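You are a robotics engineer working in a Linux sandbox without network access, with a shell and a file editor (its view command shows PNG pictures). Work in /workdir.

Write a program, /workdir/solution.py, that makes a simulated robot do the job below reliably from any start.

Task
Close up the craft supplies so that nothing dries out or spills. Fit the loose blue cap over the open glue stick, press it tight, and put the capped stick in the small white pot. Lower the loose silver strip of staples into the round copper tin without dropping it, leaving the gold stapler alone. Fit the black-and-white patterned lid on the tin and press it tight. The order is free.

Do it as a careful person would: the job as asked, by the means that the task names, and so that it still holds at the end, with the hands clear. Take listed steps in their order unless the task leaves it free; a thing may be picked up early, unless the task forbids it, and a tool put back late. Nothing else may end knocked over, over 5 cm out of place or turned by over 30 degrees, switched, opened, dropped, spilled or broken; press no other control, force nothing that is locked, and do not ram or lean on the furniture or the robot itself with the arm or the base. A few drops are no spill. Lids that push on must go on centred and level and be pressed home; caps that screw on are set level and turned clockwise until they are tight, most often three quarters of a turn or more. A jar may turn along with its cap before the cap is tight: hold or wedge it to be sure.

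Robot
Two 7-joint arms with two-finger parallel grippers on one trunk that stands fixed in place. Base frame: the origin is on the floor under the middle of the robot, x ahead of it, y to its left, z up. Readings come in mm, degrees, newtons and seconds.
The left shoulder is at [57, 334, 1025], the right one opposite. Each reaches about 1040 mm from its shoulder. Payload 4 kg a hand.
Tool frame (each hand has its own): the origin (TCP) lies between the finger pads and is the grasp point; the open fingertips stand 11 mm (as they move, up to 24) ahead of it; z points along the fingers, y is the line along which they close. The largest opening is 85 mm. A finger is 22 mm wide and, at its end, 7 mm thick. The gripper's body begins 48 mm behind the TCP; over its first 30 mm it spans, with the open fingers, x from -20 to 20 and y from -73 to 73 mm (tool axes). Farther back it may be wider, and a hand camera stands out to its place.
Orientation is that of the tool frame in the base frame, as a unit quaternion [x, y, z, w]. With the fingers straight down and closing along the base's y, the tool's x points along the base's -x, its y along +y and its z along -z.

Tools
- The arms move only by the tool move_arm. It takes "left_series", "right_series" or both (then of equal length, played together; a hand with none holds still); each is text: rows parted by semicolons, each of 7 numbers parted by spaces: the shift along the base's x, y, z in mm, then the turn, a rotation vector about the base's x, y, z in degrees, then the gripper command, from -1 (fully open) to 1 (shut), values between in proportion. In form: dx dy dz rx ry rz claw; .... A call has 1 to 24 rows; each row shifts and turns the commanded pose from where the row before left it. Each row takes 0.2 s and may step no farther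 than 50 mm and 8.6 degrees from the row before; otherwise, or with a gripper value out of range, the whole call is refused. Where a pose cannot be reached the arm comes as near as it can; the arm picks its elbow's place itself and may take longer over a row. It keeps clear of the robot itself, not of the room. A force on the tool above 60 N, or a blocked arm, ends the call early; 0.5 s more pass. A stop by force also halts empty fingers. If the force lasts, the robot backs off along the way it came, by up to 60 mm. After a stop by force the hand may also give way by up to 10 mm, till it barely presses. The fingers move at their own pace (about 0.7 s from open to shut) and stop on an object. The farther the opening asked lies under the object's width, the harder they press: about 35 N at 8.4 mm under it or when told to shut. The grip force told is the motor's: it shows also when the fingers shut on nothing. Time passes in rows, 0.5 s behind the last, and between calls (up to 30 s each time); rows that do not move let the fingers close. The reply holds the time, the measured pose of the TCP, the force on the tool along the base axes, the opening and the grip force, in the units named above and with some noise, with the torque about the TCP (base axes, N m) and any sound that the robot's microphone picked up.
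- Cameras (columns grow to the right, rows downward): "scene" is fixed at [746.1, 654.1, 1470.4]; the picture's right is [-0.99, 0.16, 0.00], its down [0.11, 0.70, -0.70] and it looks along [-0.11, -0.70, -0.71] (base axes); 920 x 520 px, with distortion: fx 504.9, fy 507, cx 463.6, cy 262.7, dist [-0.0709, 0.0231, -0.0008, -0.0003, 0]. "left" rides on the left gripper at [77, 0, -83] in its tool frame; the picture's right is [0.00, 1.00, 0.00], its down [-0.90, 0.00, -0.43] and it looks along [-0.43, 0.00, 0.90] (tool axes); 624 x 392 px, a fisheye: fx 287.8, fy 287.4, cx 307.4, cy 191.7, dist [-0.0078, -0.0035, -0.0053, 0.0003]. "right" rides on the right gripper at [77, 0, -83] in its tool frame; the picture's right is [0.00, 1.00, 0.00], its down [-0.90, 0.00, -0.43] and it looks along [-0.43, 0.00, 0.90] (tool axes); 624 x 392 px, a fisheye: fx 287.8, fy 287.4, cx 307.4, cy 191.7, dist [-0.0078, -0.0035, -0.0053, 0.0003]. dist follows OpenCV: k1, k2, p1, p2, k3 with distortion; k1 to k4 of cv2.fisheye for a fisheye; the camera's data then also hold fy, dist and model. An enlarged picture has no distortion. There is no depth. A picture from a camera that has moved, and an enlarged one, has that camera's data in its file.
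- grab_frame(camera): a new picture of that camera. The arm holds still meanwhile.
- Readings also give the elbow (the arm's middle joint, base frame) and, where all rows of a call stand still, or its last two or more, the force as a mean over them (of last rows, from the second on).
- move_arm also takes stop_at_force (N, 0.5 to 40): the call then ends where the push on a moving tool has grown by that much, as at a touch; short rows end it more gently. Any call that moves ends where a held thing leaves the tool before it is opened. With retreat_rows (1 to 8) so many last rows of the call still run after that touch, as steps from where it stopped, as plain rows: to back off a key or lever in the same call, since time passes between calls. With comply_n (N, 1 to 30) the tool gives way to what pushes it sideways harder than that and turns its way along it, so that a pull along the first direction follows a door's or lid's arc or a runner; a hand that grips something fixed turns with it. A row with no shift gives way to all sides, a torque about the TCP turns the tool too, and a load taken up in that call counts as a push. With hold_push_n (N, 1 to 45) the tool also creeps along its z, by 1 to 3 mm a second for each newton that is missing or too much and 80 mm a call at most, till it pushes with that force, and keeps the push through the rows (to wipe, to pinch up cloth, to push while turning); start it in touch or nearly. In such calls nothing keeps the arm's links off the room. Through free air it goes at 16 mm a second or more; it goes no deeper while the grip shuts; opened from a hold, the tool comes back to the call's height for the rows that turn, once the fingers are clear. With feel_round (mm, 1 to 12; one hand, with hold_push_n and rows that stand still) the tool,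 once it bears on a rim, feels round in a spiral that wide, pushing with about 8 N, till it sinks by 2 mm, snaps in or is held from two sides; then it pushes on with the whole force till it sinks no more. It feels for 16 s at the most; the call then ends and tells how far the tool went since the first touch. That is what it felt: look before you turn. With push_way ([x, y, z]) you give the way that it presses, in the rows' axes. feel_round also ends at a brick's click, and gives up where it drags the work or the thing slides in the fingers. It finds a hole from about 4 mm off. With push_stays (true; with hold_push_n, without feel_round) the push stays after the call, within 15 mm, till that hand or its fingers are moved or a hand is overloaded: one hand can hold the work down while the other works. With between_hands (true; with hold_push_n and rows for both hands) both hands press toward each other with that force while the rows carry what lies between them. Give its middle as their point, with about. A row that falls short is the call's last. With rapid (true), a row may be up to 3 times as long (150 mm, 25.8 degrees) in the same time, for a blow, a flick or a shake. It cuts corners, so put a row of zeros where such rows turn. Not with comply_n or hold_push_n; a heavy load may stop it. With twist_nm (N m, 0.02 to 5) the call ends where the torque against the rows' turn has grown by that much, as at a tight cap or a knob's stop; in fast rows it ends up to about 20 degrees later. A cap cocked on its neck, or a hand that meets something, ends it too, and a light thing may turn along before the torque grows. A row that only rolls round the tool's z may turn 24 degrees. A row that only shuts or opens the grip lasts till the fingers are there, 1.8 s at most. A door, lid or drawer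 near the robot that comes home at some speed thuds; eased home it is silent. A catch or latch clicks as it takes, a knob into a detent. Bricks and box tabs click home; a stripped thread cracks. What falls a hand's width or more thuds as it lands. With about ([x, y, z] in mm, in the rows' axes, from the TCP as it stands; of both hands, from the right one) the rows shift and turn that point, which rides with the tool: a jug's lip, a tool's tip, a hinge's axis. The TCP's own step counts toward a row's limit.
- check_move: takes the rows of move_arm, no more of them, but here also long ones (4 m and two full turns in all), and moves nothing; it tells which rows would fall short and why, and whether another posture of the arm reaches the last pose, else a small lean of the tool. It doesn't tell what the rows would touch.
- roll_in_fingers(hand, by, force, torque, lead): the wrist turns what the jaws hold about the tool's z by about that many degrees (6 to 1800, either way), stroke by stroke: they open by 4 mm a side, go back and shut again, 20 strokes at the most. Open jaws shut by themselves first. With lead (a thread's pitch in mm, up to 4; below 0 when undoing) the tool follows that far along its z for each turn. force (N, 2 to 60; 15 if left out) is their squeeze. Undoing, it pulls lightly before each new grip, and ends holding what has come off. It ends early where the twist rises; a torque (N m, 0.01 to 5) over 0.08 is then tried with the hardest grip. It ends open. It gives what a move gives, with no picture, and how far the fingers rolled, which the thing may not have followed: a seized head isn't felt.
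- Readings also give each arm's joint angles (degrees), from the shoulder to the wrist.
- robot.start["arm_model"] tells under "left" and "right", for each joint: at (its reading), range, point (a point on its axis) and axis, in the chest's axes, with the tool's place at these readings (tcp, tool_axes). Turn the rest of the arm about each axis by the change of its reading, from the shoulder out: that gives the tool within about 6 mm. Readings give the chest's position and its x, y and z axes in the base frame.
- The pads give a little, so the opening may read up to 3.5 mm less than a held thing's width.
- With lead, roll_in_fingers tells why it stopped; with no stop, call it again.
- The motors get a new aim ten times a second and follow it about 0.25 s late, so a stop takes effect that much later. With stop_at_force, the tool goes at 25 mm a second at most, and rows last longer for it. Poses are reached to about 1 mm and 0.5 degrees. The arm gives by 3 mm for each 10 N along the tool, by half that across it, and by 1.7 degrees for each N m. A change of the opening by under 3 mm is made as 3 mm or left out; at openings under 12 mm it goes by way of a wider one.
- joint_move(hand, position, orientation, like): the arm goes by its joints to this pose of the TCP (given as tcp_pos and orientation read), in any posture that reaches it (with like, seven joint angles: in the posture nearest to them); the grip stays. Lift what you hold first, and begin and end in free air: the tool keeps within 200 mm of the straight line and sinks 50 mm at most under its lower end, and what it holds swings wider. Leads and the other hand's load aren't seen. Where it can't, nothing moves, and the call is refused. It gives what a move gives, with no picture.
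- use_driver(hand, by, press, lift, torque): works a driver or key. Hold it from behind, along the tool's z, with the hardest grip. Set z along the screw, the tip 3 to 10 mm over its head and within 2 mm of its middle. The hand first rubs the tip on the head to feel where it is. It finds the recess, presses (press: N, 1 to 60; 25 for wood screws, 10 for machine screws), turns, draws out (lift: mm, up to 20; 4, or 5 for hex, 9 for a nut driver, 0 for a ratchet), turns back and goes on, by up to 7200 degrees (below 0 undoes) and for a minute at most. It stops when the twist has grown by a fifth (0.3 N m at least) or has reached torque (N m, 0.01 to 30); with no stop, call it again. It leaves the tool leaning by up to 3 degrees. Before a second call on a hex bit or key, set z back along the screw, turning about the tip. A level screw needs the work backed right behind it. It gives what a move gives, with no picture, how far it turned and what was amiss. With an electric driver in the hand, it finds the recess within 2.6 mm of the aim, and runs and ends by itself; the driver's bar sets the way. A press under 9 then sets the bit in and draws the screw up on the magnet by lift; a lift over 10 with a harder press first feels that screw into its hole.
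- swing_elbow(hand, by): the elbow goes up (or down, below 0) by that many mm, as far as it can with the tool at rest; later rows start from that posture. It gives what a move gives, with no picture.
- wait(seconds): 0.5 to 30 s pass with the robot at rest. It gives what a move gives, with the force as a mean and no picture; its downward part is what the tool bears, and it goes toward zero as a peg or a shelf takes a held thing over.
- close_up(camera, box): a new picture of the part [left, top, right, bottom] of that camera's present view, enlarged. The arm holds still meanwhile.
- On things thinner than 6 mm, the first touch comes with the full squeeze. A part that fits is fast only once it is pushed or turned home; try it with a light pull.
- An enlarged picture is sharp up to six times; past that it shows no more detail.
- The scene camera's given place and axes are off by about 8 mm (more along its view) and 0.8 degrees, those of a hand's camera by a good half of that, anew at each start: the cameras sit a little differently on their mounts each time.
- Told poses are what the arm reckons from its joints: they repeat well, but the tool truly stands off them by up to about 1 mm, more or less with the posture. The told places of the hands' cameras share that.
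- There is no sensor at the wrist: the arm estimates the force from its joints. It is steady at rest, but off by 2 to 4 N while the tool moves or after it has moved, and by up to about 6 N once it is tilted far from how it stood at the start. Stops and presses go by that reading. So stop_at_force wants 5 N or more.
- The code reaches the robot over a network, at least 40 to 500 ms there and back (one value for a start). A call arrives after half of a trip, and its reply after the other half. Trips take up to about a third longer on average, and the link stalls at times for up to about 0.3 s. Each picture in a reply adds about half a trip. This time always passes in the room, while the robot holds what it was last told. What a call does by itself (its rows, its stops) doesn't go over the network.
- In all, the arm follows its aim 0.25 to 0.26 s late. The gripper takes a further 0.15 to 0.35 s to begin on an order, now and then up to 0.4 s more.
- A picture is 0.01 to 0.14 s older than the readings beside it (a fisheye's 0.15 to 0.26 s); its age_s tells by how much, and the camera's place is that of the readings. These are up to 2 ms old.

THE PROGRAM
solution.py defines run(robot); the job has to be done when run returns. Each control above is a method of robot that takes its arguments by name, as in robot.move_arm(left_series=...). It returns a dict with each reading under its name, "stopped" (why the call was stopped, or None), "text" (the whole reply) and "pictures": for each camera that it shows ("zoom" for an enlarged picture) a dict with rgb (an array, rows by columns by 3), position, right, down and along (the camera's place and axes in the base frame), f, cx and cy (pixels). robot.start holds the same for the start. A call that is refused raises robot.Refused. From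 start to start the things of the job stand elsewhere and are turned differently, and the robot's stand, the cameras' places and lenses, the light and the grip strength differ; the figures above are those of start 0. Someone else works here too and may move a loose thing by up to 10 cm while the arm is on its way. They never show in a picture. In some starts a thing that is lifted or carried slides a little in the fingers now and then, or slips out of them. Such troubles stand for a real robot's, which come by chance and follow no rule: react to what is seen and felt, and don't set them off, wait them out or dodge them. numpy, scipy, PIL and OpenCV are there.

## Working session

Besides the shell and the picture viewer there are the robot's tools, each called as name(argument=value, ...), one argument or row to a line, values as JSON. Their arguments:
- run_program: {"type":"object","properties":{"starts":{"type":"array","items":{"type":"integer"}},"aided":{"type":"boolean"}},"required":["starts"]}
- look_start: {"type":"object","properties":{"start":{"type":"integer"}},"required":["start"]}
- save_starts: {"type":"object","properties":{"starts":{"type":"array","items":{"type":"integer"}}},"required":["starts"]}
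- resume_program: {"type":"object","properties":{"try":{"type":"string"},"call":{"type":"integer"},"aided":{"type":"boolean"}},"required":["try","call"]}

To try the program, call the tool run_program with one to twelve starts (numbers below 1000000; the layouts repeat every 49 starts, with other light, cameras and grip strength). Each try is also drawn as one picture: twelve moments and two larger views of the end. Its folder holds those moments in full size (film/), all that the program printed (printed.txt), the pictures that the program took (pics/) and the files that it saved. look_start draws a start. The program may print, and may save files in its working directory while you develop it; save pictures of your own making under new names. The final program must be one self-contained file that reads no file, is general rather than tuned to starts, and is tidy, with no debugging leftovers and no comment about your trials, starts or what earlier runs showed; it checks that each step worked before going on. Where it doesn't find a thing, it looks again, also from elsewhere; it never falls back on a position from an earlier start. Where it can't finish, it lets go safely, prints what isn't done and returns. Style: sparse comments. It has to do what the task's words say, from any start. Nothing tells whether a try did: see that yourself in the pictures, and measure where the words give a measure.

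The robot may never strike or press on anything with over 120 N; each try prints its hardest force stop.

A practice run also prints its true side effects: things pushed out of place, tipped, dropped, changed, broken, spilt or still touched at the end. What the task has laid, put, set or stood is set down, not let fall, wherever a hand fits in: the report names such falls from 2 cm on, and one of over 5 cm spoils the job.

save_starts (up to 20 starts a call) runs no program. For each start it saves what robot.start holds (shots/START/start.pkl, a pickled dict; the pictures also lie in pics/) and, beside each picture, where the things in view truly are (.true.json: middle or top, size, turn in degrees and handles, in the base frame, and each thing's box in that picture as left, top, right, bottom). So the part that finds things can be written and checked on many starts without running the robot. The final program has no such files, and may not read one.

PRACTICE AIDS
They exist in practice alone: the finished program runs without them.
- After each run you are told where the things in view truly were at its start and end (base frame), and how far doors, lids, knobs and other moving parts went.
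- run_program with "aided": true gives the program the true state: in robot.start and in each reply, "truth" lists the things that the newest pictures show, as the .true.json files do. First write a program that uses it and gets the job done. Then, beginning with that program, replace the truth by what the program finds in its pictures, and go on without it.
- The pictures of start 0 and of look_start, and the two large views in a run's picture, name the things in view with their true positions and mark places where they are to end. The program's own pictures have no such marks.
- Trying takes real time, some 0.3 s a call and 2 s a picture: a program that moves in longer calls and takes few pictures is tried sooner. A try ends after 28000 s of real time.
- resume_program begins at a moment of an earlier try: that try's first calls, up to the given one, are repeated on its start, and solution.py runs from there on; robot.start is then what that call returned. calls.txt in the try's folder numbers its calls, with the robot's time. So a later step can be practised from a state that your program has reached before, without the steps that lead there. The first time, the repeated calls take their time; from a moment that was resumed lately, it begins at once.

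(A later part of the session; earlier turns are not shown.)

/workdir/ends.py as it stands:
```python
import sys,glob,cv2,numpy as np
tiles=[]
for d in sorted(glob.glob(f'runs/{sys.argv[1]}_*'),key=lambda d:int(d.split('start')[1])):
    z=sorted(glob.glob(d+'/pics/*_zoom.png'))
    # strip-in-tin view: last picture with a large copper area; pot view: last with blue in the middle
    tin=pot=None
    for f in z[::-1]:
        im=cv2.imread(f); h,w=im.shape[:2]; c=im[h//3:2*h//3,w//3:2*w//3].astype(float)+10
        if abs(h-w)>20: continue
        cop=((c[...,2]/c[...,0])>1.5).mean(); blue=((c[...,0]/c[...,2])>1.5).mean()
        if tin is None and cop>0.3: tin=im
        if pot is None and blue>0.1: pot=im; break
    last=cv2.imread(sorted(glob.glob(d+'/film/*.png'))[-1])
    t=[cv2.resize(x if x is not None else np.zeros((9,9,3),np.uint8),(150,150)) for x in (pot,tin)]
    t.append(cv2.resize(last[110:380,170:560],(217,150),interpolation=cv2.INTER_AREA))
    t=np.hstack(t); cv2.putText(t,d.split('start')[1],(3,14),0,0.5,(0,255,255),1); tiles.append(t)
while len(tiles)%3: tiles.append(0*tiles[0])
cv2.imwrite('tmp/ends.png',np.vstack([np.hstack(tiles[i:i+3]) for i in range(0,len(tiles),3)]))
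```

View /workdir/tmp/ends.png

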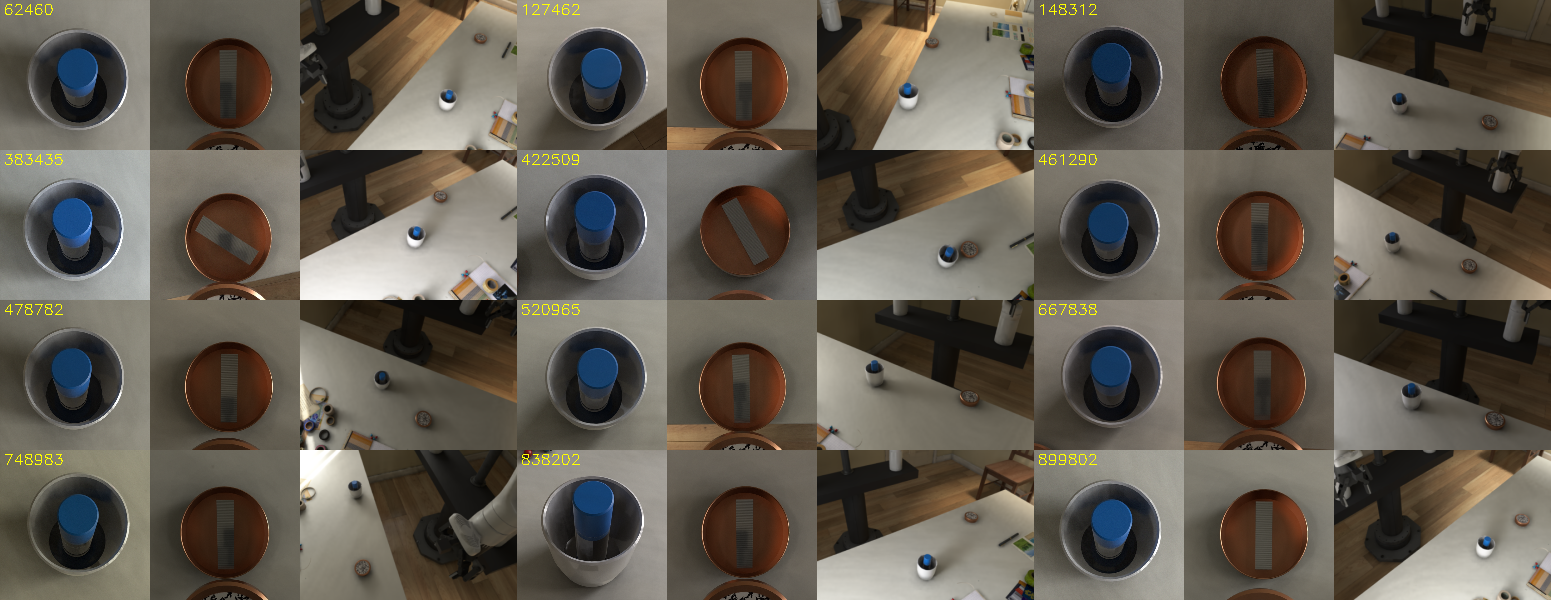

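View /workdir/runs/043_start899802/film.png

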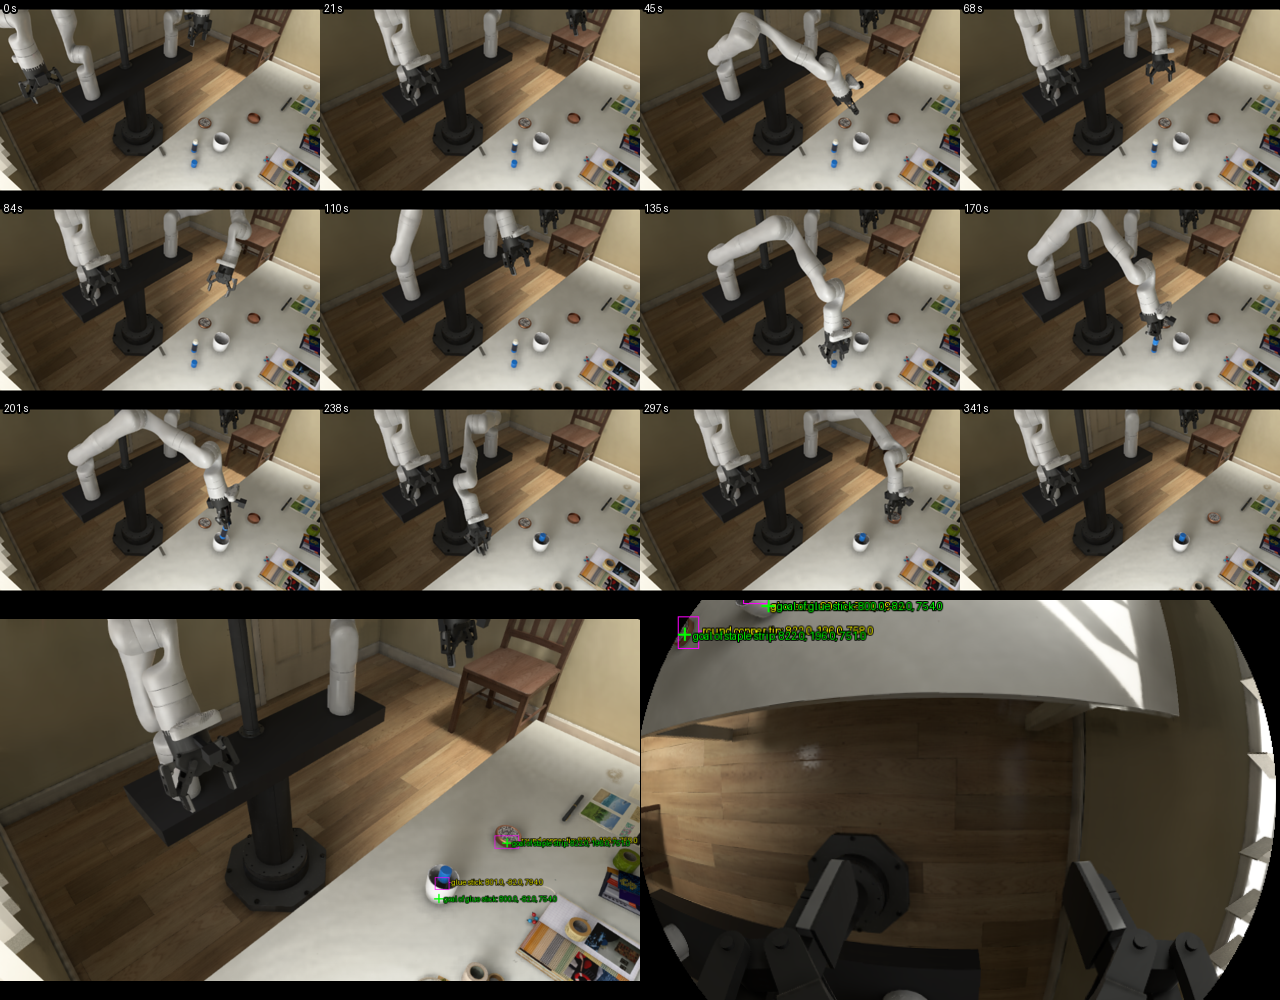

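run_program(
  starts=[918921,187985,657622,187790,481775,635328,121988,41798,15573,357520,351428,98712],
)

```text
start 918921: the program ran to its end; ended at 351 s after 265 calls; force stops 0; side effects: none; picture: runs/044_start918921/film.png
truly, at the start (base frame, mm): glue stick middle [631.0, -284.0, 790.0], turned 2.0 degrees; white cup top [805.0, 146.0, 754.0], turned 102.0 degrees; staple strip middle [630.0, 172.0, 753.0], turned 179.0 degrees; copper tin top [838.0, 250.0, 751.0], turned -163.0 degrees; round copper tin middle [838.0, 250.0, 758.0], turned -163.0 degrees
truly, at the end (base frame, mm): glue stick middle [805.0, 146.0, 794.0], turned 33.0 degrees; white cup top [805.0, 146.0, 754.0], turned 102.0 degrees; staple strip middle [840.0, 248.0, 757.0], turned 160.0 degrees; copper tin top [840.0, 248.0, 751.0], turned -162.0 degrees; round copper tin middle [840.0, 248.0, 758.0], turned -162.0 degrees
truly, parts that move: squared page turns from 0 (shut) to 180 (open) degrees: 180 at the start, 180 to 180 on the way, 180 at the end; bead page marker turns from -100 (shut) to 100 (open) degrees: 0.4 at the start, 0.4 to 0.4 on the way, 0.4 at the end; bead page marker turns from -100 (shut) to 100 (open) degrees: 0.4 at the start, 0.4 to 0.4 on the way, 0.4 at the end; journal front cover turns from 0 (shut) to 180 (open) degrees: 180 at the start, 180 to 180 on the way, 180 at the end; checked page turns from 0 (shut) to 180 (open) degrees: -0 at the start, -0 to -0 on the way, -0 at the end; tea-stained page turns from 0 (shut) to 180 (open) degrees: -0 at the start, -0 to -0 on the way, -0 at the end
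Done: cap the glue stick and put it in the pot.
Done: put the staples in the tin and close it.

start 187985: the program ran to its end; ended at 511 s after 327 calls; force stops 0; side effects: none; picture: runs/044_start187985/film.png
truly, at the start (base frame, mm): glue stick middle [730.0, -349.0, 790.0], turned -37.0 degrees; white cup top [830.0, -65.0, 754.0], turned -35.0 degrees; staple strip middle [720.0, -28.0, 753.0], turned -89.0 degrees; copper tin top [709.0, 194.0, 751.0], turned -25.0 degrees; round copper tin middle [709.0, 194.0, 758.0], turned -25.0 degrees; patterned tin lid middle [660.0, 59.0, 754.0], turned -90.0 degrees
truly, at the end (base frame, mm): glue stick middle [829.0, -66.0, 794.0], turned -16.0 degrees; white cup top [830.0, -65.0, 754.0], turned -35.0 degrees; copper tin top [713.0, 193.0, 751.0], turned -26.0 degrees; round copper tin middle [713.0, 193.0, 758.0], turned -26.0 degrees; patterned tin lid middle [713.0, 193.0, 765.0], turned -79.0 degrees
truly, parts that move: bead page marker turns from -100 (shut) to 100 (open) degrees: 0.4 at the start, 0.4 to 0.4 on the way, 0.4 at the end; bead page marker turns from -100 (shut) to 100 (open) degrees: 0.4 at the start, 0.4 to 0.4 on the way, 0.4 at the end; journal front cover turns from 0 (shut) to 180 (open) degrees: 180 at the start, 180 to 180 on the way, 180 at the end; squared page turns from 0 (shut) to 180 (open) degrees: 180 at the start, 180 to 180 on the way, 180 at the end
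Done: cap the glue stick and put it in the pot.
the strip is not where it was
Done: put the staples in the tin and close it.

start 657622: the program ran to its end; ended at 337 s after 269 calls; force stops 0; side effects: none; picture: runs/044_start657622/film.png
truly, at the start (base frame, mm): glue stick middle [675.0, -44.0, 790.0], turned -165.0 degrees; white cup top [840.0, 114.0, 754.0], turned 35.0 degrees; staple strip middle [806.0, 270.0, 753.0], turned -113.0 degrees; copper tin top [670.0, 451.0, 751.0], turned -50.0 degrees; round copper tin middle [670.0, 451.0, 758.0], turned -50.0 degrees; patterned tin lid middle [660.0, 255.0, 754.0], turned -90.0 degrees
truly, at the end (base frame, mm): glue stick middle [841.0, 113.0, 794.0], turned -150.0 degrees; white cup top [840.0, 114.0, 754.0], turned 35.0 degrees; staple strip middle [671.0, 449.0, 757.0], turned -171.0 degrees; copper tin top [672.0, 450.0, 751.0], turned -51.0 degrees; round copper tin middle [672.0, 450.0, 758.0], turned -51.0 degrees; patterned tin lid middle [672.0, 450.0, 765.0], turned -75.0 degrees
truly, parts that move: bead page marker turns from -100 (shut) to 100 (open) degrees: 0.4 at the start, 0.4 to 0.4 on the way, 0.4 at the end; bead page marker turns from -100 (shut) to 100 (open) degrees: 0.4 at the start, 0.4 to 0.4 on the way, 0.4 at the end; squared page turns from 0 (shut) to 180 (open) degrees: 180 at the start, 180 to 180 on the way, 180 at the end; journal front cover turns from 0 (shut) to 180 (open) degrees: 180 at the start, 180 to 180 on the way, 180 at the end; checked page turns from 0 (shut) to 180 (open) degrees: -0 at the start, -0 to -0 on the way, -0 at the end
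Done: cap the glue stick and put it in the pot.
Done: put the staples in the tin and close it.

start 187790: the program ran to its end; ended at 435 s after 323 calls; force stops 0; side effects: none; picture: runs/044_start187790/film.png
truly, at the start (base frame, mm): glue stick middle [584.0, -42.0, 790.0], turned 24.0 degrees; white cup top [611.0, 112.0, 754.0], turned -41.0 degrees; staple strip middle [754.0, 94.0, 753.0], turned 149.0 degrees; copper tin top [683.0, 496.0, 751.0], turned -48.0 degrees; round copper tin middle [683.0, 496.0, 758.0], turned -48.0 degrees; patterned tin lid middle [610.0, 308.0, 754.0], turned -90.0 degrees
truly, at the end (base frame, mm): glue stick middle [612.0, 111.0, 794.0], turned 37.0 degrees; white cup top [611.0, 112.0, 754.0], turned -41.0 degrees; copper tin top [683.0, 495.0, 751.0], turned -49.0 degrees; round copper tin middle [683.0, 495.0, 758.0], turned -49.0 degrees; patterned tin lid middle [683.0, 495.0, 765.0], turned -74.0 degrees; glue cap middle [612.0, 111.0, 833.0], turned -60.0 degrees; small white pot middle [611.0, 112.0, 785.0], turned -41.0 degrees
truly, parts that move: bead page marker turns from -100 (shut) to 100 (open) degrees: 0.4 at the start, 0.4 to 0.4 on the way, 0.4 at the end; bead page marker turns from -100 (shut) to 100 (open) degrees: 0.4 at the start, 0.4 to 0.4 on the way, 0.4 at the end; bead page marker turns from -100 (shut) to 100 (open) degrees: 0.4 at the start, 0.4 to 0.4 on the way, 0.4 at the end; squared page turns from 0 (shut) to 180 (open) degrees: 180 at the start, 180 to 180 on the way, 180 at the end; journal front cover turns from 0 (shut) to 180 (open) degrees: 180 at the start, 180 to 180 on the way, 180 at the end; checked page turns from 0 (shut) to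 180 (open) degrees: -0 at the start, -0 to -0 on the way, -0 at the end; tea-stained page turns from 0 (shut) to 180 (open) degrees: -0 at the start, -0 to -0 on the way, -0 at the end
Done: cap the glue stick and put it in the pot.
the strip is not where it was
Done: put the staples in the tin and close it.

start 481775: the program ran to its end; ended at 334 s after 261 calls; force stops 0; side effects: none; picture: runs/044_start481775/film.png
truly, at the start (base frame, mm): glue stick middle [581.0, -212.0, 790.0], turned 100.0 degrees; white cup top [774.0, -324.0, 754.0], turned -164.0 degrees; staple strip middle [610.0, -354.0, 753.0], turned -142.0 degrees; copper tin top [591.0, 189.0, 751.0], turned -116.0 degrees; round copper tin middle [591.0, 189.0, 758.0], turned -116.0 degrees; patterned tin lid middle [610.0, -31.0, 754.0], turned -90.0 degrees
truly, at the end (base frame, mm): glue stick middle [772.0, -323.0, 794.0], turned 87.0 degrees; white cup top [774.0, -324.0, 754.0], turned -164.0 degrees; staple strip middle [592.0, 188.0, 757.0], turned -137.0 degrees; copper tin top [593.0, 189.0, 751.0], turned -117.0 degrees; round copper tin middle [593.0, 189.0, 758.0], turned -117.0 degrees; patterned tin lid middle [593.0, 189.0, 765.0], turned -72.0 degrees; glue cap middle [772.0, -323.0, 833.0], turned -84.0 degrees; small white pot middle [774.0, -324.0, 785.0], turned -164.0 degrees
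truly, parts that move: bead page marker turns from -100 (shut) to 100 (open) degrees: 0.4 at the start, 0.4 to 0.4 on the way, 0.4 at the end; bead page marker turns from -100 (shut) to 100 (open) degrees: 0.4 at the start, 0.4 to 0.4 on the way, 0.4 at the end
Done: cap the glue stick and put it in the pot.
Done: put the staples in the tin and close it.

start 635328: the program ran to its end; ended at 388 s after 267 calls; force stops 0; side effects: none; picture: runs/044_start635328/film.png
truly, at the start (base frame, mm): glue stick middle [696.0, -11.0, 790.0], turned -172.0 degrees; white cup top [797.0, 84.0, 754.0], turned 148.0 degrees; staple strip middle [635.0, 224.0, 753.0], turned -37.0 degrees; copper tin top [811.0, 279.0, 751.0], turned 122.0 degrees; round copper tin middle [811.0, 279.0, 758.0], turned 122.0 degrees; patterned tin lid middle [660.0, 135.0, 754.0], turned -90.0 degrees
truly, at the end (base frame, mm): glue stick middle [796.0, 84.0, 794.0], turned -163.0 degrees; white cup top [797.0, 84.0, 754.0], turned 148.0 degrees; staple strip middle [812.0, 279.0, 757.0], turned -5.0 degrees; copper tin top [812.0, 279.0, 751.0], turned 121.0 degrees; round copper tin middle [812.0, 279.0, 758.0], turned 121.0 degrees
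truly, parts that move: bead page marker turns from -100 (shut) to 100 (open) degrees: 0.4 at the start, 0.4 to 0.4 on the way, 0.4 at the end; bead page marker turns from -100 (shut) to 100 (open) degrees: 0.4 at the start, 0.4 to 0.4 on the way, 0.4 at the end; squared page turns from 0 (shut) to 180 (open) degrees: 180 at the start, 180 to 180 on the way, 180 at the end; journal front cover turns from 0 (shut) to 180 (open) degrees: 180 at the start, 180 to 180 on the way, 180 at the end; bead page marker turns from -100 (shut) to 100 (open) degrees: 0.4 at the start, 0.4 to 0.4 on the way, 0.4 at the end
Done: cap the glue stick and put it in the pot.
Done: put the staples in the tin and close it.

start 121988: the program ran to its end; ended at 425 s after 270 calls; force stops 0; side effects: none; picture: runs/044_start121988/film.png
truly, at the start (base frame, mm): glue stick middle [691.0, -290.0, 790.0], turned 114.0 degrees; white cup top [720.0, -47.0, 754.0], turned 57.0 degrees; staple strip middle [650.0, 140.0, 753.0], turned 78.0 degrees; copper tin top [615.0, -70.0, 751.0], turned 26.0 degrees; round copper tin middle [615.0, -70.0, 758.0], turned 26.0 degrees; patterned tin lid middle [610.0, 58.0, 754.0], turned -90.0 degrees
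truly, at the end (base frame, mm): glue stick middle [721.0, -48.0, 794.0], turned 134.0 degrees; white cup top [720.0, -47.0, 754.0], turned 57.0 degrees; staple strip middle [616.0, -73.0, 757.0], turned 24.0 degrees; copper tin top [616.0, -73.0, 751.0], turned 26.0 degrees; round copper tin middle [616.0, -73.0, 758.0], turned 26.0 degrees
truly, parts that move: squared page turns from 0 (shut) to 180 (open) degrees: 180 at the start, 180 to 180 on the way, 180 at the end; journal front cover turns from 0 (shut) to 180 (open) degrees: 180 at the start, 180 to 180 on the way, 180 at the end; bead page marker turns from -100 (shut) to 100 (open) degrees: 0.4 at the start, 0.4 to 0.4 on the way, 0.4 at the end; bead page marker turns from -100 (shut) to 100 (open) degrees: 0.4 at the start, 0.4 to 0.4 on the way, 0.4 at the end; checked page turns from 0 (shut) to 180 (open) degrees: -0 at the start, -0 to -0 on the way, -0 at the end; bead page marker turns from -100 (shut) to 100 (open) degrees: 0.4 at the start, 0.4 to 0.4 on the way, 0.4 at the end; tea-stained page turns from 0 (shut) to 180 (open) degrees: -0 at the start, -0 to -0 on the way, -0 at the end
Done: cap the glue stick and put it in the pot.
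Done: put the staples in the tin and close it.

start 41798: the program ran to its end; ended at 344 s after 266 calls; force stops 0; side effects: none; picture: runs/044_start41798/film.png
truly, at the start (base frame, mm): glue stick middle [646.0, 12.0, 790.0], turned 63.0 degrees; white cup top [813.0, -38.0, 754.0], turned -168.0 degrees; staple strip middle [741.0, -105.0, 753.0], turned -17.0 degrees; copper tin top [660.0, 434.0, 751.0], turned 140.0 degrees; round copper tin middle [660.0, 434.0, 758.0], turned 140.0 degrees; patterned tin lid middle [660.0, 224.0, 754.0], turned -90.0 degrees
truly, at the end (base frame, mm): glue stick middle [812.0, -37.0, 794.0], turned 54.0 degrees; white cup top [813.0, -38.0, 754.0], turned -168.0 degrees; staple strip middle [662.0, 432.0, 757.0], turned 10.0 degrees; copper tin top [662.0, 433.0, 751.0], turned 141.0 degrees; round copper tin middle [662.0, 433.0, 758.0], turned 141.0 degrees; patterned tin lid middle [662.0, 433.0, 765.0], turned -71.0 degrees
truly, parts that move: bead page marker turns from -100 (shut) to 100 (open) degrees: 0.4 at the start, 0.4 to 0.4 on the way, 0.4 at the end; bead page marker turns from -100 (shut) to 100 (open) degrees: 0.4 at the start, 0.4 to 0.4 on the way, 0.4 at the end
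Done: cap the glue stick and put it in the pot.
Done: put the staples in the tin and close it.

start 15573: the program ran to its end; ended at 336 s after 267 calls; force stops 0; side effects: none; picture: runs/044_start15573/film.png
truly, at the start (base frame, mm): glue stick middle [693.0, 8.0, 790.0], turned 33.0 degrees; white cup top [729.0, 180.0, 754.0], turned 64.0 degrees; staple strip middle [853.0, 17.0, 753.0], turned -151.0 degrees; copper tin top [641.0, 410.0, 751.0], turned 56.0 degrees; round copper tin middle [641.0, 410.0, 758.0], turned 56.0 degrees
truly, at the end (base frame, mm): glue stick middle [729.0, 180.0, 794.0], turned 47.0 degrees; white cup top [729.0, 180.0, 754.0], turned 64.0 degrees; staple strip middle [642.0, 410.0, 757.0], turned -173.0 degrees; copper tin top [642.0, 410.0, 751.0], turned 56.0 degrees; round copper tin middle [642.0, 410.0, 758.0], turned 56.0 degrees; patterned tin lid middle [642.0, 410.0, 765.0], turned -79.0 degrees; glue cap middle [729.0, 180.0, 833.0], turned -57.0 degrees
truly, parts that move: bead page marker turns from -100 (shut) to 100 (open) degrees: 0.4 at the start, 0.4 to 0.4 on the way, 0.4 at the end; bead page marker turns from -100 (shut) to 100 (open) degrees: 0.4 at the start, 0.4 to 0.4 on the way, 0.4 at the end; bead page marker turns from -100 (shut) to 100 (open) degrees: 0.4 at the start, 0.4 to 0.4 on the way, 0.4 at the end; squared page turns from 0 (shut) to 180 (open) degrees: 180 at the start, 180 to 180 on the way, 180 at the end
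Done: cap the glue stick and put it in the pot.
Done: put the staples in the tin and close it.

start 357520: the program ran to its end; ended at 389 s after 288 calls; force stops 0; side effects: none; picture: runs/044_start357520/film.png
truly, at the start (base frame, mm): glue stick middle [773.0, -376.0, 790.0], turned -50.0 degrees; staple strip middle [612.0, -204.0, 753.0], turned 150.0 degrees; copper tin top [632.0, 254.0, 751.0], turned 175.0 degrees; round copper tin middle [632.0, 254.0, 758.0], turned 175.0 degrees; patterned tin lid middle [610.0, 17.0, 754.0], turned -90.0 degrees
truly, at the end (base frame, mm): glue stick middle [776.0, -154.0, 794.0], turned -32.0 degrees; white cup top [776.0, -154.0, 754.0], turned 33.0 degrees; staple strip middle [636.0, 253.0, 757.0], turned 172.0 degrees; copper tin top [635.0, 252.0, 751.0], turned 174.0 degrees; round copper tin middle [635.0, 252.0, 758.0], turned 174.0 degrees; patterned tin lid middle [635.0, 252.0, 765.0], turned -67.0 degrees
truly, parts that move: bead page marker turns from -100 (shut) to 100 (open) degrees: 0.4 at the start, 0.4 to 0.4 on the way, 0.4 at the end; bead page marker turns from -100 (shut) to 100 (open) degrees: 0.4 at the start, 0.4 to 0.4 on the way, 0.4 at the end; bead page marker turns from -100 (shut) to 100 (open) degrees: 0.4 at the start, 0.4 to 0.4 on the way, 0.4 at the end
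Done: cap the glue stick and put it in the pot.
Done: put the staples in the tin and close it.

start 351428: the program ran to its end; ended at 392 s after 297 calls; force stops 1, the hardest at 60 N; side effects: none; picture: runs/044_start351428/film.png
truly, at the start (base frame, mm): glue stick middle [807.0, 57.0, 790.0], turned 172.0 degrees; white cup top [822.0, 153.0, 754.0], turned 167.0 degrees; staple strip middle [784.0, -3.0, 753.0], turned 85.0 degrees; copper tin top [907.0, 279.0, 751.0], turned 64.0 degrees; round copper tin middle [907.0, 279.0, 758.0], turned 64.0 degrees
truly, at the end (base frame, mm): glue stick middle [821.0, 153.0, 794.0], turned 179.0 degrees; white cup top [822.0, 153.0, 754.0], turned 167.0 degrees; copper tin top [909.0, 279.0, 751.0], turned 64.0 degrees; round copper tin middle [909.0, 279.0, 758.0], turned 64.0 degrees
truly, parts that move: checked page turns from 0 (shut) to 180 (open) degrees: -0 at the start, -0 to -0 on the way, -0 at the end; tea-stained page turns from 0 (shut) to 180 (open) degrees: -0 at the start, -0 to -0 on the way, -0 at the end; bead page marker turns from -100 (shut) to 100 (open) degrees: 0.4 at the start, 0.4 to 0.4 on the way, 0.4 at the end; bead page marker turns from -100 (shut) to 100 (open) degrees: 0.4 at the start, 0.4 to 0.4 on the way, 0.4 at the end; squared page turns from 0 (shut) to 180 (open) degrees: 180 at the start, 180 to 180 on the way, 180 at the end; journal front cover turns from 0 (shut) to 180 (open) degrees: 180 at the start, 180 to 180 on the way, 180 at the end
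Done: cap the glue stick and put it in the pot.
the strip slipped out
Done: put the staples in the tin and close it.

start 98712: the program ran to its end; ended at 413 s after 298 calls; force stops 0; side effects: none; picture: runs/044_start98712/film.png
truly, at the start (base frame, mm): glue stick middle [740.0, -397.0, 790.0], turned -14.0 degrees; white cup top [683.0, -118.0, 754.0], turned 61.0 degrees; staple strip middle [857.0, -43.0, 753.0], turned -103.0 degrees; copper tin top [723.0, 96.0, 751.0], turned -130.0 degrees; round copper tin middle [723.0, 96.0, 758.0], turned -130.0 degrees; small white pot middle [683.0, -118.0, 785.0], turned 61.0 degrees; glue cap middle [780.0, -190.0, 764.0], turned -90.0 degrees; patterned tin lid middle [660.0, -19.0, 754.0], turned -90.0 degrees
truly, at the end (base frame, mm): glue stick middle [681.0, -118.0, 794.0], turned 12.0 degrees; white cup top [683.0, -118.0, 754.0], turned 61.0 degrees; staple strip middle [725.0, 96.0, 757.0], turned -145.0 degrees; copper tin top [724.0, 96.0, 751.0], turned -129.0 degrees; round copper tin middle [724.0, 96.0, 758.0], turned -129.0 degrees; glue cap middle [681.0, -118.0, 833.0], turned -81.0 degrees
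truly, parts that move: bead page marker turns from -100 (shut) to 100 (open) degrees: 0.4 at the start, 0.4 to 0.4 on the way, 0.4 at the end; bead page marker turns from -100 (shut) to 100 (open) degrees: 0.4 at the start, 0.4 to 0.4 on the way, 0.4 at the end; squared page turns from 0 (shut) to 180 (open) degrees: 180 at the start, 180 to 180 on the way, 180 at the end
Done: cap the glue stick and put it in the pot.
Done: put the staples in the tin and close it.
```

```bash
cd /workdir && python3 ends.py 044 && ls runs/044_start351428 && ls runs/044_start351428/pics | grep png | tail -30 && sed -n '185,300p' runs/044_start351428/calls.txt | cut -c1-170
```

```text
calls.txt
film
film.png
pics
printed.txt
solution.py
156_zoom.png
160_zoom.png
165_zoom.png
176_zoom.png
181_zoom.png
190_zoom.png
192_zoom.png
196_zoom.png
199_zoom.png
204_zoom.png
209_zoom.png
221_zoom.png
225_zoom.png
229_zoom.png
232_zoom.png
238_zoom.png
241_zoom.png
245_zoom.png
251_zoom.png
262_zoom.png
266_zoom.png
274_zoom.png
276_zoom.png
281_zoom.png
284_zoom.png
288_zoom.png
293_zoom.png
304_zoom.png
308_zoom.png
319_zoom.png
185 246.6 s move_arm
186 249.2 s move_arm
187 250.8 s move_arm
188 254.9 s move_arm
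189 256.0 s wait
190 256.1 s close_up
191 258.8 s move_arm
192 259.9 s wait
193 260.0 s close_up
194 262.6 s move_arm
195 264.9 s move_arm
196 266.1 s wait
197 266.2 s close_up
198 268.2 s move_arm
199 269.3 s wait
200 269.4 s close_up
201 281.4 s move_arm
202 281.4 s check_move
203 284.8 s move_arm
204 285.9 s wait
205 285.9 s close_up
206 288.8 s move_arm
207 289.9 s wait
208 290.0 s close_up
209 290.5 s check_move
210 293.2 s move_arm
211 294.3 s wait
212 294.4 s close_up
213 295.6 s check_move
214 297.2 s move_arm
215 299.3 s move_arm
216 300.4 s wait
217 300.5 s close_up
218 302.4 s move_arm
219 303.6 s move_arm
220 304.8 s move_arm
221 305.6 s move_arm
222 307.0 s move_arm
223 308.2 s move_arm
224 308.2 s check_move
225 313.4 s move_arm
226 314.5 s wait
227 314.6 s close_up
228 314.9 s check_move
229 317.1 s move_arm
230 318.1 s wait
231 318.2 s close_up
232 319.4 s move_arm
233 321.3 s move_arm
234 322.5 s move_arm
235 323.8 s move_arm
236 325.2 s move_arm
237 326.4 s move_arm
238 327.5 s wait
239 327.6 s close_up
240 328.9 s wait
241 328.9 s close_up
242 329.3 s check_move
243 330.9 s move_arm
244 331.9 s wait
245 332.0 s close_up
246 333.6 s move_arm
247 334.6 s wait
248 334.7 s close_up
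249 335.0 s check_move
250 336.8 s move_arm
251 337.9 s wait
252 337.9 s close_up
253 338.2 s check_move
254 339.2 s move_arm
255 340.3 s move_arm
256 341.4 s wait
257 341.5 s close_up
258 342.7 s move_arm
259 343.9 s move_arm
260 345.2 s move_arm
261 346.0 s move_arm
262 348.0 s move_arm
263 349.1 s move_arm
264 349.2 s check_move
265 350.9 s move_arm
266 352.0 s wait
267 352.1 s close_up
268 352.4 s check_move
269 354.6 s move_arm
270 355.6 s wait
271 355.7 s close_up
272 356.9 s move_arm
273 357.8 s move_arm
274 361.2 s move_arm
275 362.6 s move_arm
276 363.8 s move_arm
277 365.0 s move_arm
278 366.2 s move_arm
279 368.2 s move_arm
280 369.2 s wait
281 369.3 s close_up
282 372.0 s move_arm
283 373.6 s move_arm
284 374.6 s move_arm
285 375.8 s move_arm
286 377.2 s move_arm
287 377.9 s move_arm
288 378.7 s move_arm
289 379.5 s move_arm
290 380.3 s move_arm
291 382.1 s move_arm
292 382.9 s move_arm
293 384.6 s move_arm
294 385.4 s move_arm
295 387.4 s move_arm
296 388.2 s move_arm
297 391.6 s move_arm
```

View /workdir/tmp/ends.png

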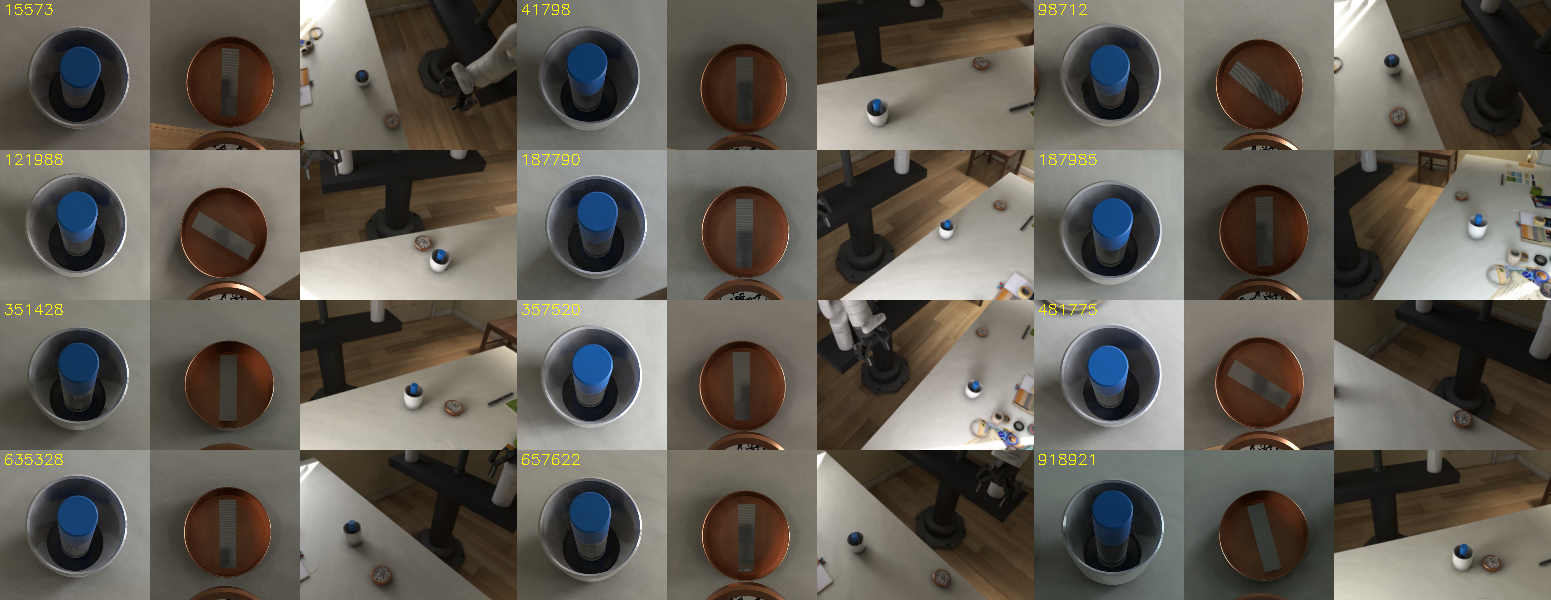

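View /workdir/runs/044_start351428/film.png

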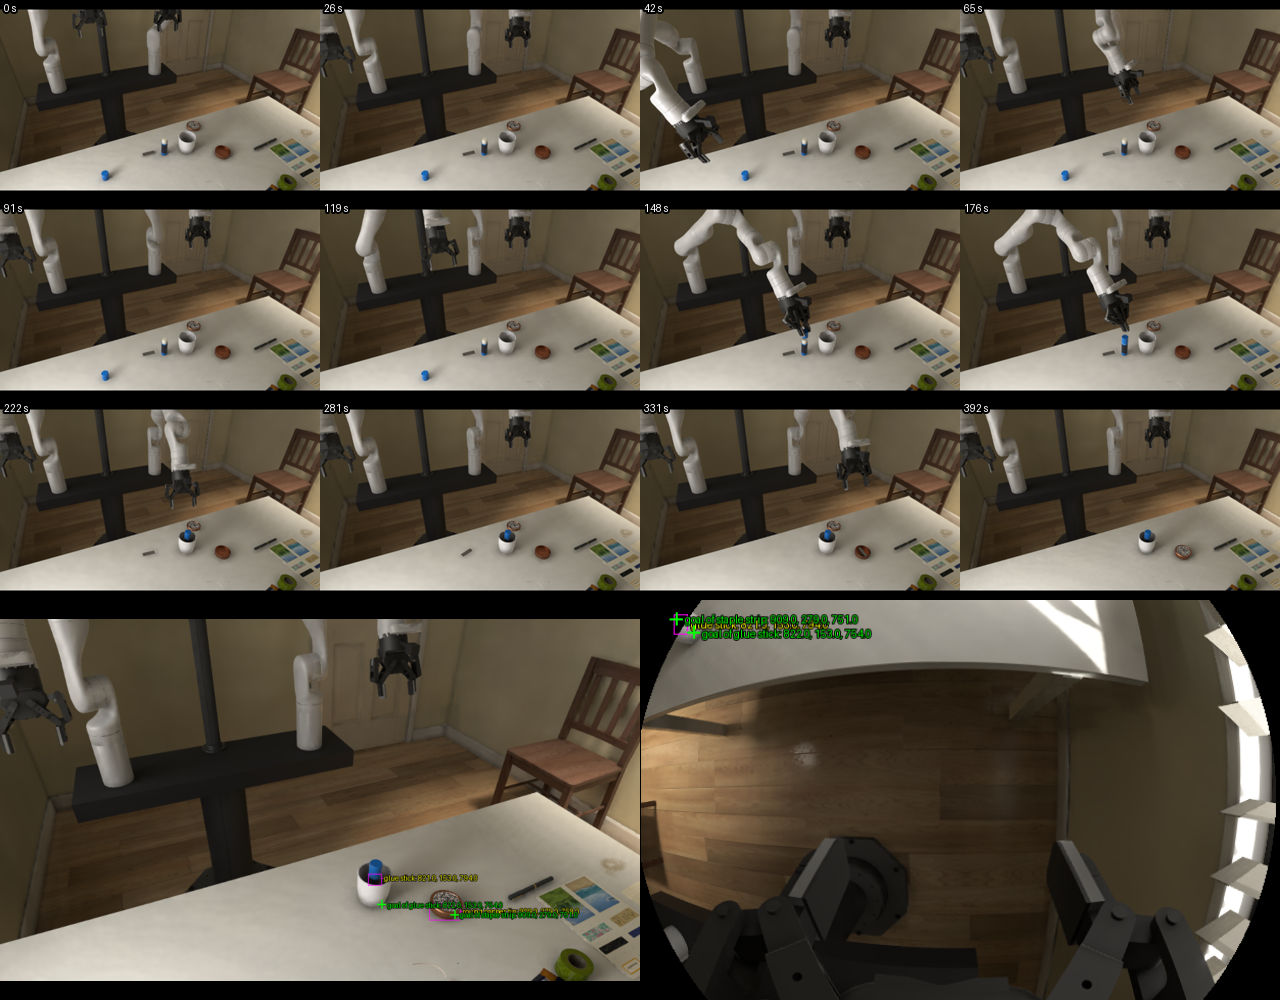

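```bash
cd /workdir && sed -n '150,186p' runs/044_start351428/calls.txt | cut -c1-170; cat runs/044_start351428/printed.txt; ls runs/044_start351428/film; cat src/z_dbg.py; cat build.py; cat mont.py
```

```text
150 207.1 s check_move
151 209.7 s move_arm
152 210.7 s wait
153 210.8 s close_up
154 212.2 s move_arm
155 216.2 s move_arm
156 217.4 s move_arm
157 218.6 s move_arm
158 220.3 s move_arm
159 221.6 s move_arm
160 222.7 s wait
161 222.8 s close_up
162 224.1 s wait
163 224.2 s close_up
164 224.5 s check_move
165 225.9 s move_arm
166 226.9 s wait
167 227.0 s close_up
168 229.1 s move_arm
169 230.2 s wait
170 230.3 s close_up
171 230.8 s check_move
172 232.9 s move_arm
173 234.0 s wait
174 234.1 s close_up
175 234.4 s check_move
176 235.8 s move_arm
177 238.5 s move_arm
178 239.6 s wait
179 239.7 s close_up
180 240.9 s move_arm
181 242.2 s move_arm
182 243.0 s move_arm
183 244.1 s move_arm
184 245.6 s move_arm
185 246.6 s move_arm
186 249.2 s move_arm
Done: cap the glue stick and put it in the pot.
the strip slipped out
Done: put the staples in the tin and close it.
00_0s.png
01_26s.png
02_42s.png
03_65s.png
04_91s.png
05_119s.png
06_148s.png
07_176s.png
08_222s.png
09_281s.png
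10_331s.png
11_392s.png


# dev helpers
import time as _time
np.set_printoptions(precision=2, suppress=True, linewidth=220)
AIDED, TRUTH, _S = False, {}, {'n': 0, 'clock': 0, 'calls': 0}
_NAMES = {'lid': 'patterned tin lid', 'tin': 'round copper tin', 'cap': 'glue cap', 'stick': 'glue stick',
          'capped stick': 'glue cap', 'closed tin': 'patterned tin lid', 'pot': 'small white pot', 'filled pot': 'small white pot', 'strip': 'staple strip'}


def _fmt(a):
    if isinstance(a, Stance):
        return '<%s az%.0f t%.0f>' % (a.p.round(), a.azimuth, a.tilt)
    if isinstance(a, (float, np.floating)):
        return '%.2f' % a
    return str(a).replace('array', '').replace('capped stick', 'capped').replace('closed tin', 'closed').replace('strip', 'staples')


def log(*a):
    with open('log.txt', 'a') as f:
        print('%d %.0fs' % (_S['calls'], _S['clock']), *[_fmt(x) for x in a if x is not None], file=f)


def off(name, p):
    t = TRUTH.get(_NAMES[name]) or (TRUTH.get('white cup') if name == 'pot' else None)
    if t:
        c = t.get('centre', t.get('top'))
        return 'err%s tilt%s z%s' % ((p[:2] - c[:2]).round(1), t.get('tilt'), t.get('foot_top_z'))


def draw(view, shape, found, tag):
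    im = np.clip(np.exp(view.log) - 15, 0, 255).astype(np.uint8)[..., ::-1].copy()
    for uv in view.project(view.edges(shape, found.pose)[0]):
        cv2.circle(im, tuple(np.clip(uv, -999, 999).round().astype(int).tolist()), 1, (0, 0, 255), -1)
    name = 'v%03d_%s.jpg' % (_S['calls'], tag.split()[0])
    cv2.imwrite(name, im)


class spy:
    def __init__(self, robot):
        global AIDED
        self._robot, self.start, self.Refused = robot, robot.start, robot.Refused
        AIDED = 'truth' in robot.start

    def __getattr__(self, name):
        def call(**kw):
            _S['calls'] += 1
            r = getattr(self._robot, name)(**kw)
            _S['clock'] = r.get('clock', _S['clock'])
            with open('trace.txt', 'a') as f:
                for h in HANDS:
                    if h + '_series' in kw and name == 'move_arm' or name == 'wait' and r[h + '_tcp_pos'][0] > 470:
                        rows = np.array([x.split() for x in kw[h + '_series'].split(';')], float) if name != 'wait' else np.zeros((0, 7))
                        q = Rot.from_quat(r[h + '_orientation']).as_euler('xyz', degrees=True)
                        print(_S['calls'], h[0], len(rows), rows.sum(0)[:6], r[h + '_tcp_pos'], (q + [180, 0, 0] + 180) % 360 - 180, r[h + '_ft_force'], r[h + '_finger_gap'], r[h + '_gripper_force'], np.round(r[h + '_joint angles']).astype(int), file=f)
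            if name == 'close_up':
                for t in r.get('truth') or []:
                    TRUTH[t['name']] = t
                import pickle
                with open('looks.pkl', 'ab') as f:
                    pickle.dump(dict(call=_S['calls'], camera=kw['camera'], box=kw['box'], truth=[t for t in r.get('truth') or [] if t['name'] in list(_NAMES.values()) + ['white cup']],
                                     tcp=r.get(kw['camera'] + '_tcp_pos'), quat=r.get(kw['camera'] + '_orientation')), f)
            if r.get('stopped') and 'as much as was asked' not in r['stopped']:
                log('   STOP', r['stopped'][:200])
            if name == 'check_move' and 'fall short' in r['text']:
                log('   SHORT', r['text'][:200])
            for l in r['text'].split('\n'):
                if l.startswith('heard'):
                    log('   ' + l)
            return r
        return call


def resumed(robot, mounts, where, loose):
    robot = spy(robot)
    start = dict(robot.wait(seconds=0.5))
    start['pictures'] = {h: robot.grab_frame(camera=h)['pictures'][h] for h in HANDS}
    start['arm_model'] = {h: dict(axis=[[0, 0, 1]] * 7, at=[1] * 7, point=[[60, y, 0]]) for h, y in zip(HANDS, (330, -330))}
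    start.setdefault('chest position', [0, 0, 1025])
    robot.start = start
    job = Job(robot)
    for arm, m in zip(job.arms, mounts):
        arm.azimuth, arm.mount = 0, Pose(np.array(m[:3], float), turn(m[3:6], 1))
        arm.claw = -1
    job.where = {k: standing(v[:2], 0, v[2] if len(v) > 2 else 0) for k, v in where.items()}
    job.loose, job.calibrated, job.unsure = list(loose), list(job.arms), False
    return job
import sys,re
s=''.join(open(f'src/{n}.py').read() for n in ('a_vision','b_arm','c_job'))
if 'final' in sys.argv:
    s=''.join(l for l in s.splitlines(True) if not l.rstrip().endswith('#dbg'))
else:
    s+=open('src/z_dbg.py').read()
open('solution.py','w').write(s)
compile(s,'solution.py','exec'); print(len(s.splitlines()),'lines')
import sys, cv2, numpy as np
def mont(files, out, cols=2, scale=1.0, labels=None):
    ims=[]
    for i,f in enumerate(files):
        im=cv2.imread(f) if isinstance(f,str) else f
        if scale!=1: im=cv2.resize(im,None,fx=scale,fy=scale,interpolation=cv2.INTER_AREA if scale<1 else cv2.INTER_CUBIC)
        im=im.copy()
        lab = labels[i] if labels else (f[-28:] if isinstance(f,str) else str(i))
        cv2.putText(im,lab,(5,15),0,0.45,(0,255,255),1)
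        ims.append(im)
    h=max(i.shape[0] for i in ims); w=max(i.shape[1] for i in ims)
    rows=(len(ims)+cols-1)//cols
    M=np.zeros((rows*h,cols*w,3),np.uint8)
    for i,im in enumerate(ims):
        M[(i//cols)*h:(i//cols)*h+im.shape[0],(i%cols)*w:(i%cols)*w+im.shape[1]]=im
    cv2.imwrite(out,M)
if __name__=='__main__':
    mont(sys.argv[4:],sys.argv[1],int(sys.argv[2]),float(sys.argv[3]))
```

```bash
cd /workdir && cmp solution.py tmp/final_043.py && cat > solution.py <<'EOF'
def run(robot):
    s = robot.start
    print('\n'.join(l for l in s['text'].split('\n') if not l.startswith(('right_', 'chest')) and 'joint' not in l and 'elbow' not in l)[:900])
    r = robot.grab_frame(camera='left')
    for t in r.get('truth') or []:
        if any(k in t['name'] for k in ('strip', 'tin lid', 'copper tin', 'glue cap')):
            print({k: v for k, v in t.items() if k not in ('box',)})
EOF
```

```text
(no output)
```

resume_program(
  try="044_start351428",
  call=183,
  aided=true,
)

```text
start 351428: the program ran to its end; ended at 244 s after 1 calls; force stops 1, the hardest at 60 N; side effects: staples is still touched; picture: runs/045_start351428/film.png
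truly, at the start (base frame, mm): glue stick middle [807.0, 57.0, 790.0], turned 172.0 degrees; white cup top [822.0, 153.0, 754.0], turned 167.0 degrees; staple strip middle [784.0, -3.0, 753.0], turned 85.0 degrees; copper tin top [907.0, 279.0, 751.0], turned 64.0 degrees; round copper tin middle [907.0, 279.0, 758.0], turned 64.0 degrees
truly, at the end (base frame, mm): glue stick middle [821.0, 153.0, 794.0], turned 179.0 degrees; white cup top [822.0, 153.0, 754.0], turned 167.0 degrees; staple strip middle [780.0, -9.0, 753.0], turned 109.0 degrees; copper tin top [907.0, 279.0, 751.0], turned 64.0 degrees; round copper tin middle [907.0, 279.0, 758.0], turned 64.0 degrees; small white pot middle [822.0, 153.0, 785.0], turned 167.0 degrees; glue cap middle [821.0, 153.0, 833.0], turned -63.0 degrees; patterned tin lid middle [710.0, 261.0, 754.0], turned -90.0 degrees; bead page marker middle [1043.0, 62.0, 755.0], turned to 0.4 degrees (shut -100.0, open 100.0); bead page marker middle [1042.0, 79.0, 755.0], turned to 0.4 degrees (shut -100.0, open 100.0); curl of backing paper middle [1016.0, 162.0, 753.0], its own corners [[1045.0, 172.0, 750.0], [997.0, 135.0, 750.0], [997.0, 135.0, 756.0], [1045.0, 172.0, 756.0]], 77% lying open; wide script tape roll middle [1025.0, -151.0, 770.0], turned -121.0 degrees; small kraft tape roll middle [1060.0, -124.0, 756.0], turned -168.0 degrees; double-sided tape roll middle [988.0, -238.0, 754.0], turned 177.0 degrees; playground photo middle [1061.0, -208.0, 751.0], its own corners [[999.0, -181.0, 751.0], [1013.0, -256.0, 751.0], [1123.0, -235.0, 751.0], [1109.0, -160.0, 751.0]], 100% lying open; torn length of washi tape middle [1124.0, 106.0, 767.0], its own corners [[1131.0, 136.0, 755.0], [1149.0, 115.0, 755.0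], [1148.0, 115.0, 778.0], [1131.0, 136.0, 778.0]], 19% lying open
truly, parts that move: checked page turns from 0 (shut) to 180 (open) degrees: -0 at the start, -0 to -0 on the way, -0 at the end; tea-stained page turns from 0 (shut) to 180 (open) degrees: -0 at the start, -0 to -0 on the way, -0 at the end; squared page turns from 0 (shut) to 180 (open) degrees: 180 at the start, 180 to 180 on the way, 180 at the end; journal front cover turns from 0 (shut) to 180 (open) degrees: 180 at the start, 180 to 180 on the way, 180 at the end; bead page marker turns from -100 (shut) to 100 (open) degrees: 0.4 at the start, 0.4 to 0.4 on the way, 0.4 at the end; bead page marker turns from -100 (shut) to 100 (open) degrees: 0.4 at the start, 0.4 to 0.4 on the way, 0.4 at the end
clock: 244.1
left_tcp_pos: [782.1, 5.7, 781.9]
left_orientation: [0.803, -0.513, 0.256, 0.164]
left_ft_force: [2.5, 0.2, 1.6]
left_mean force: [-0.53, 0.59, 0.15]
left_ft_torque: [-0.18, -0.2, 0.13]
left_finger_gap: 12.9
left_gripper_force: 0.1
stops so far: 1, the hardest at 60 N
stopped in row 1 (left hand): the force on the tool passed its limit at 60 N (the readings are from after the stop); the commanded pose is now the measured one
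{'name': 'staple strip', 'centre': [780.0, -9.0, 753.0], 'size': [50.0, 12.0, 6.0], 'yaw': 109.0, 'tilt': 0, 'foot_top_z': [750.0, 756.0]}
{'name': 'copper tin', 'top': [907.0, 279.0, 751.0], 'size': [42.0, 42.0], 'yaw': 64.0}
{'name': 'round copper tin', 'centre': [907.0, 279.0, 758.0], 'size': [64.0, 64.0, 16.0], 'yaw': 64.0, 'tilt': 0, 'foot_top_z': [750.0, 766.0]}
{'name': 'glue cap', 'centre': [821.0, 153.0, 833.0], 'size': [26.0, 27.0, 28.0], 'yaw': -63.0, 'tilt': 0, 'foot_top_z': [819.0, 847.0]}
{'name': 'patterned tin lid', 'centre': [710.0, 261.0, 754.0], 'size': [68.0, 68.0, 9.0], 'yaw': -90.0, 'tilt': 0, 'foot_top_z': [750.0, 759.0]}
```

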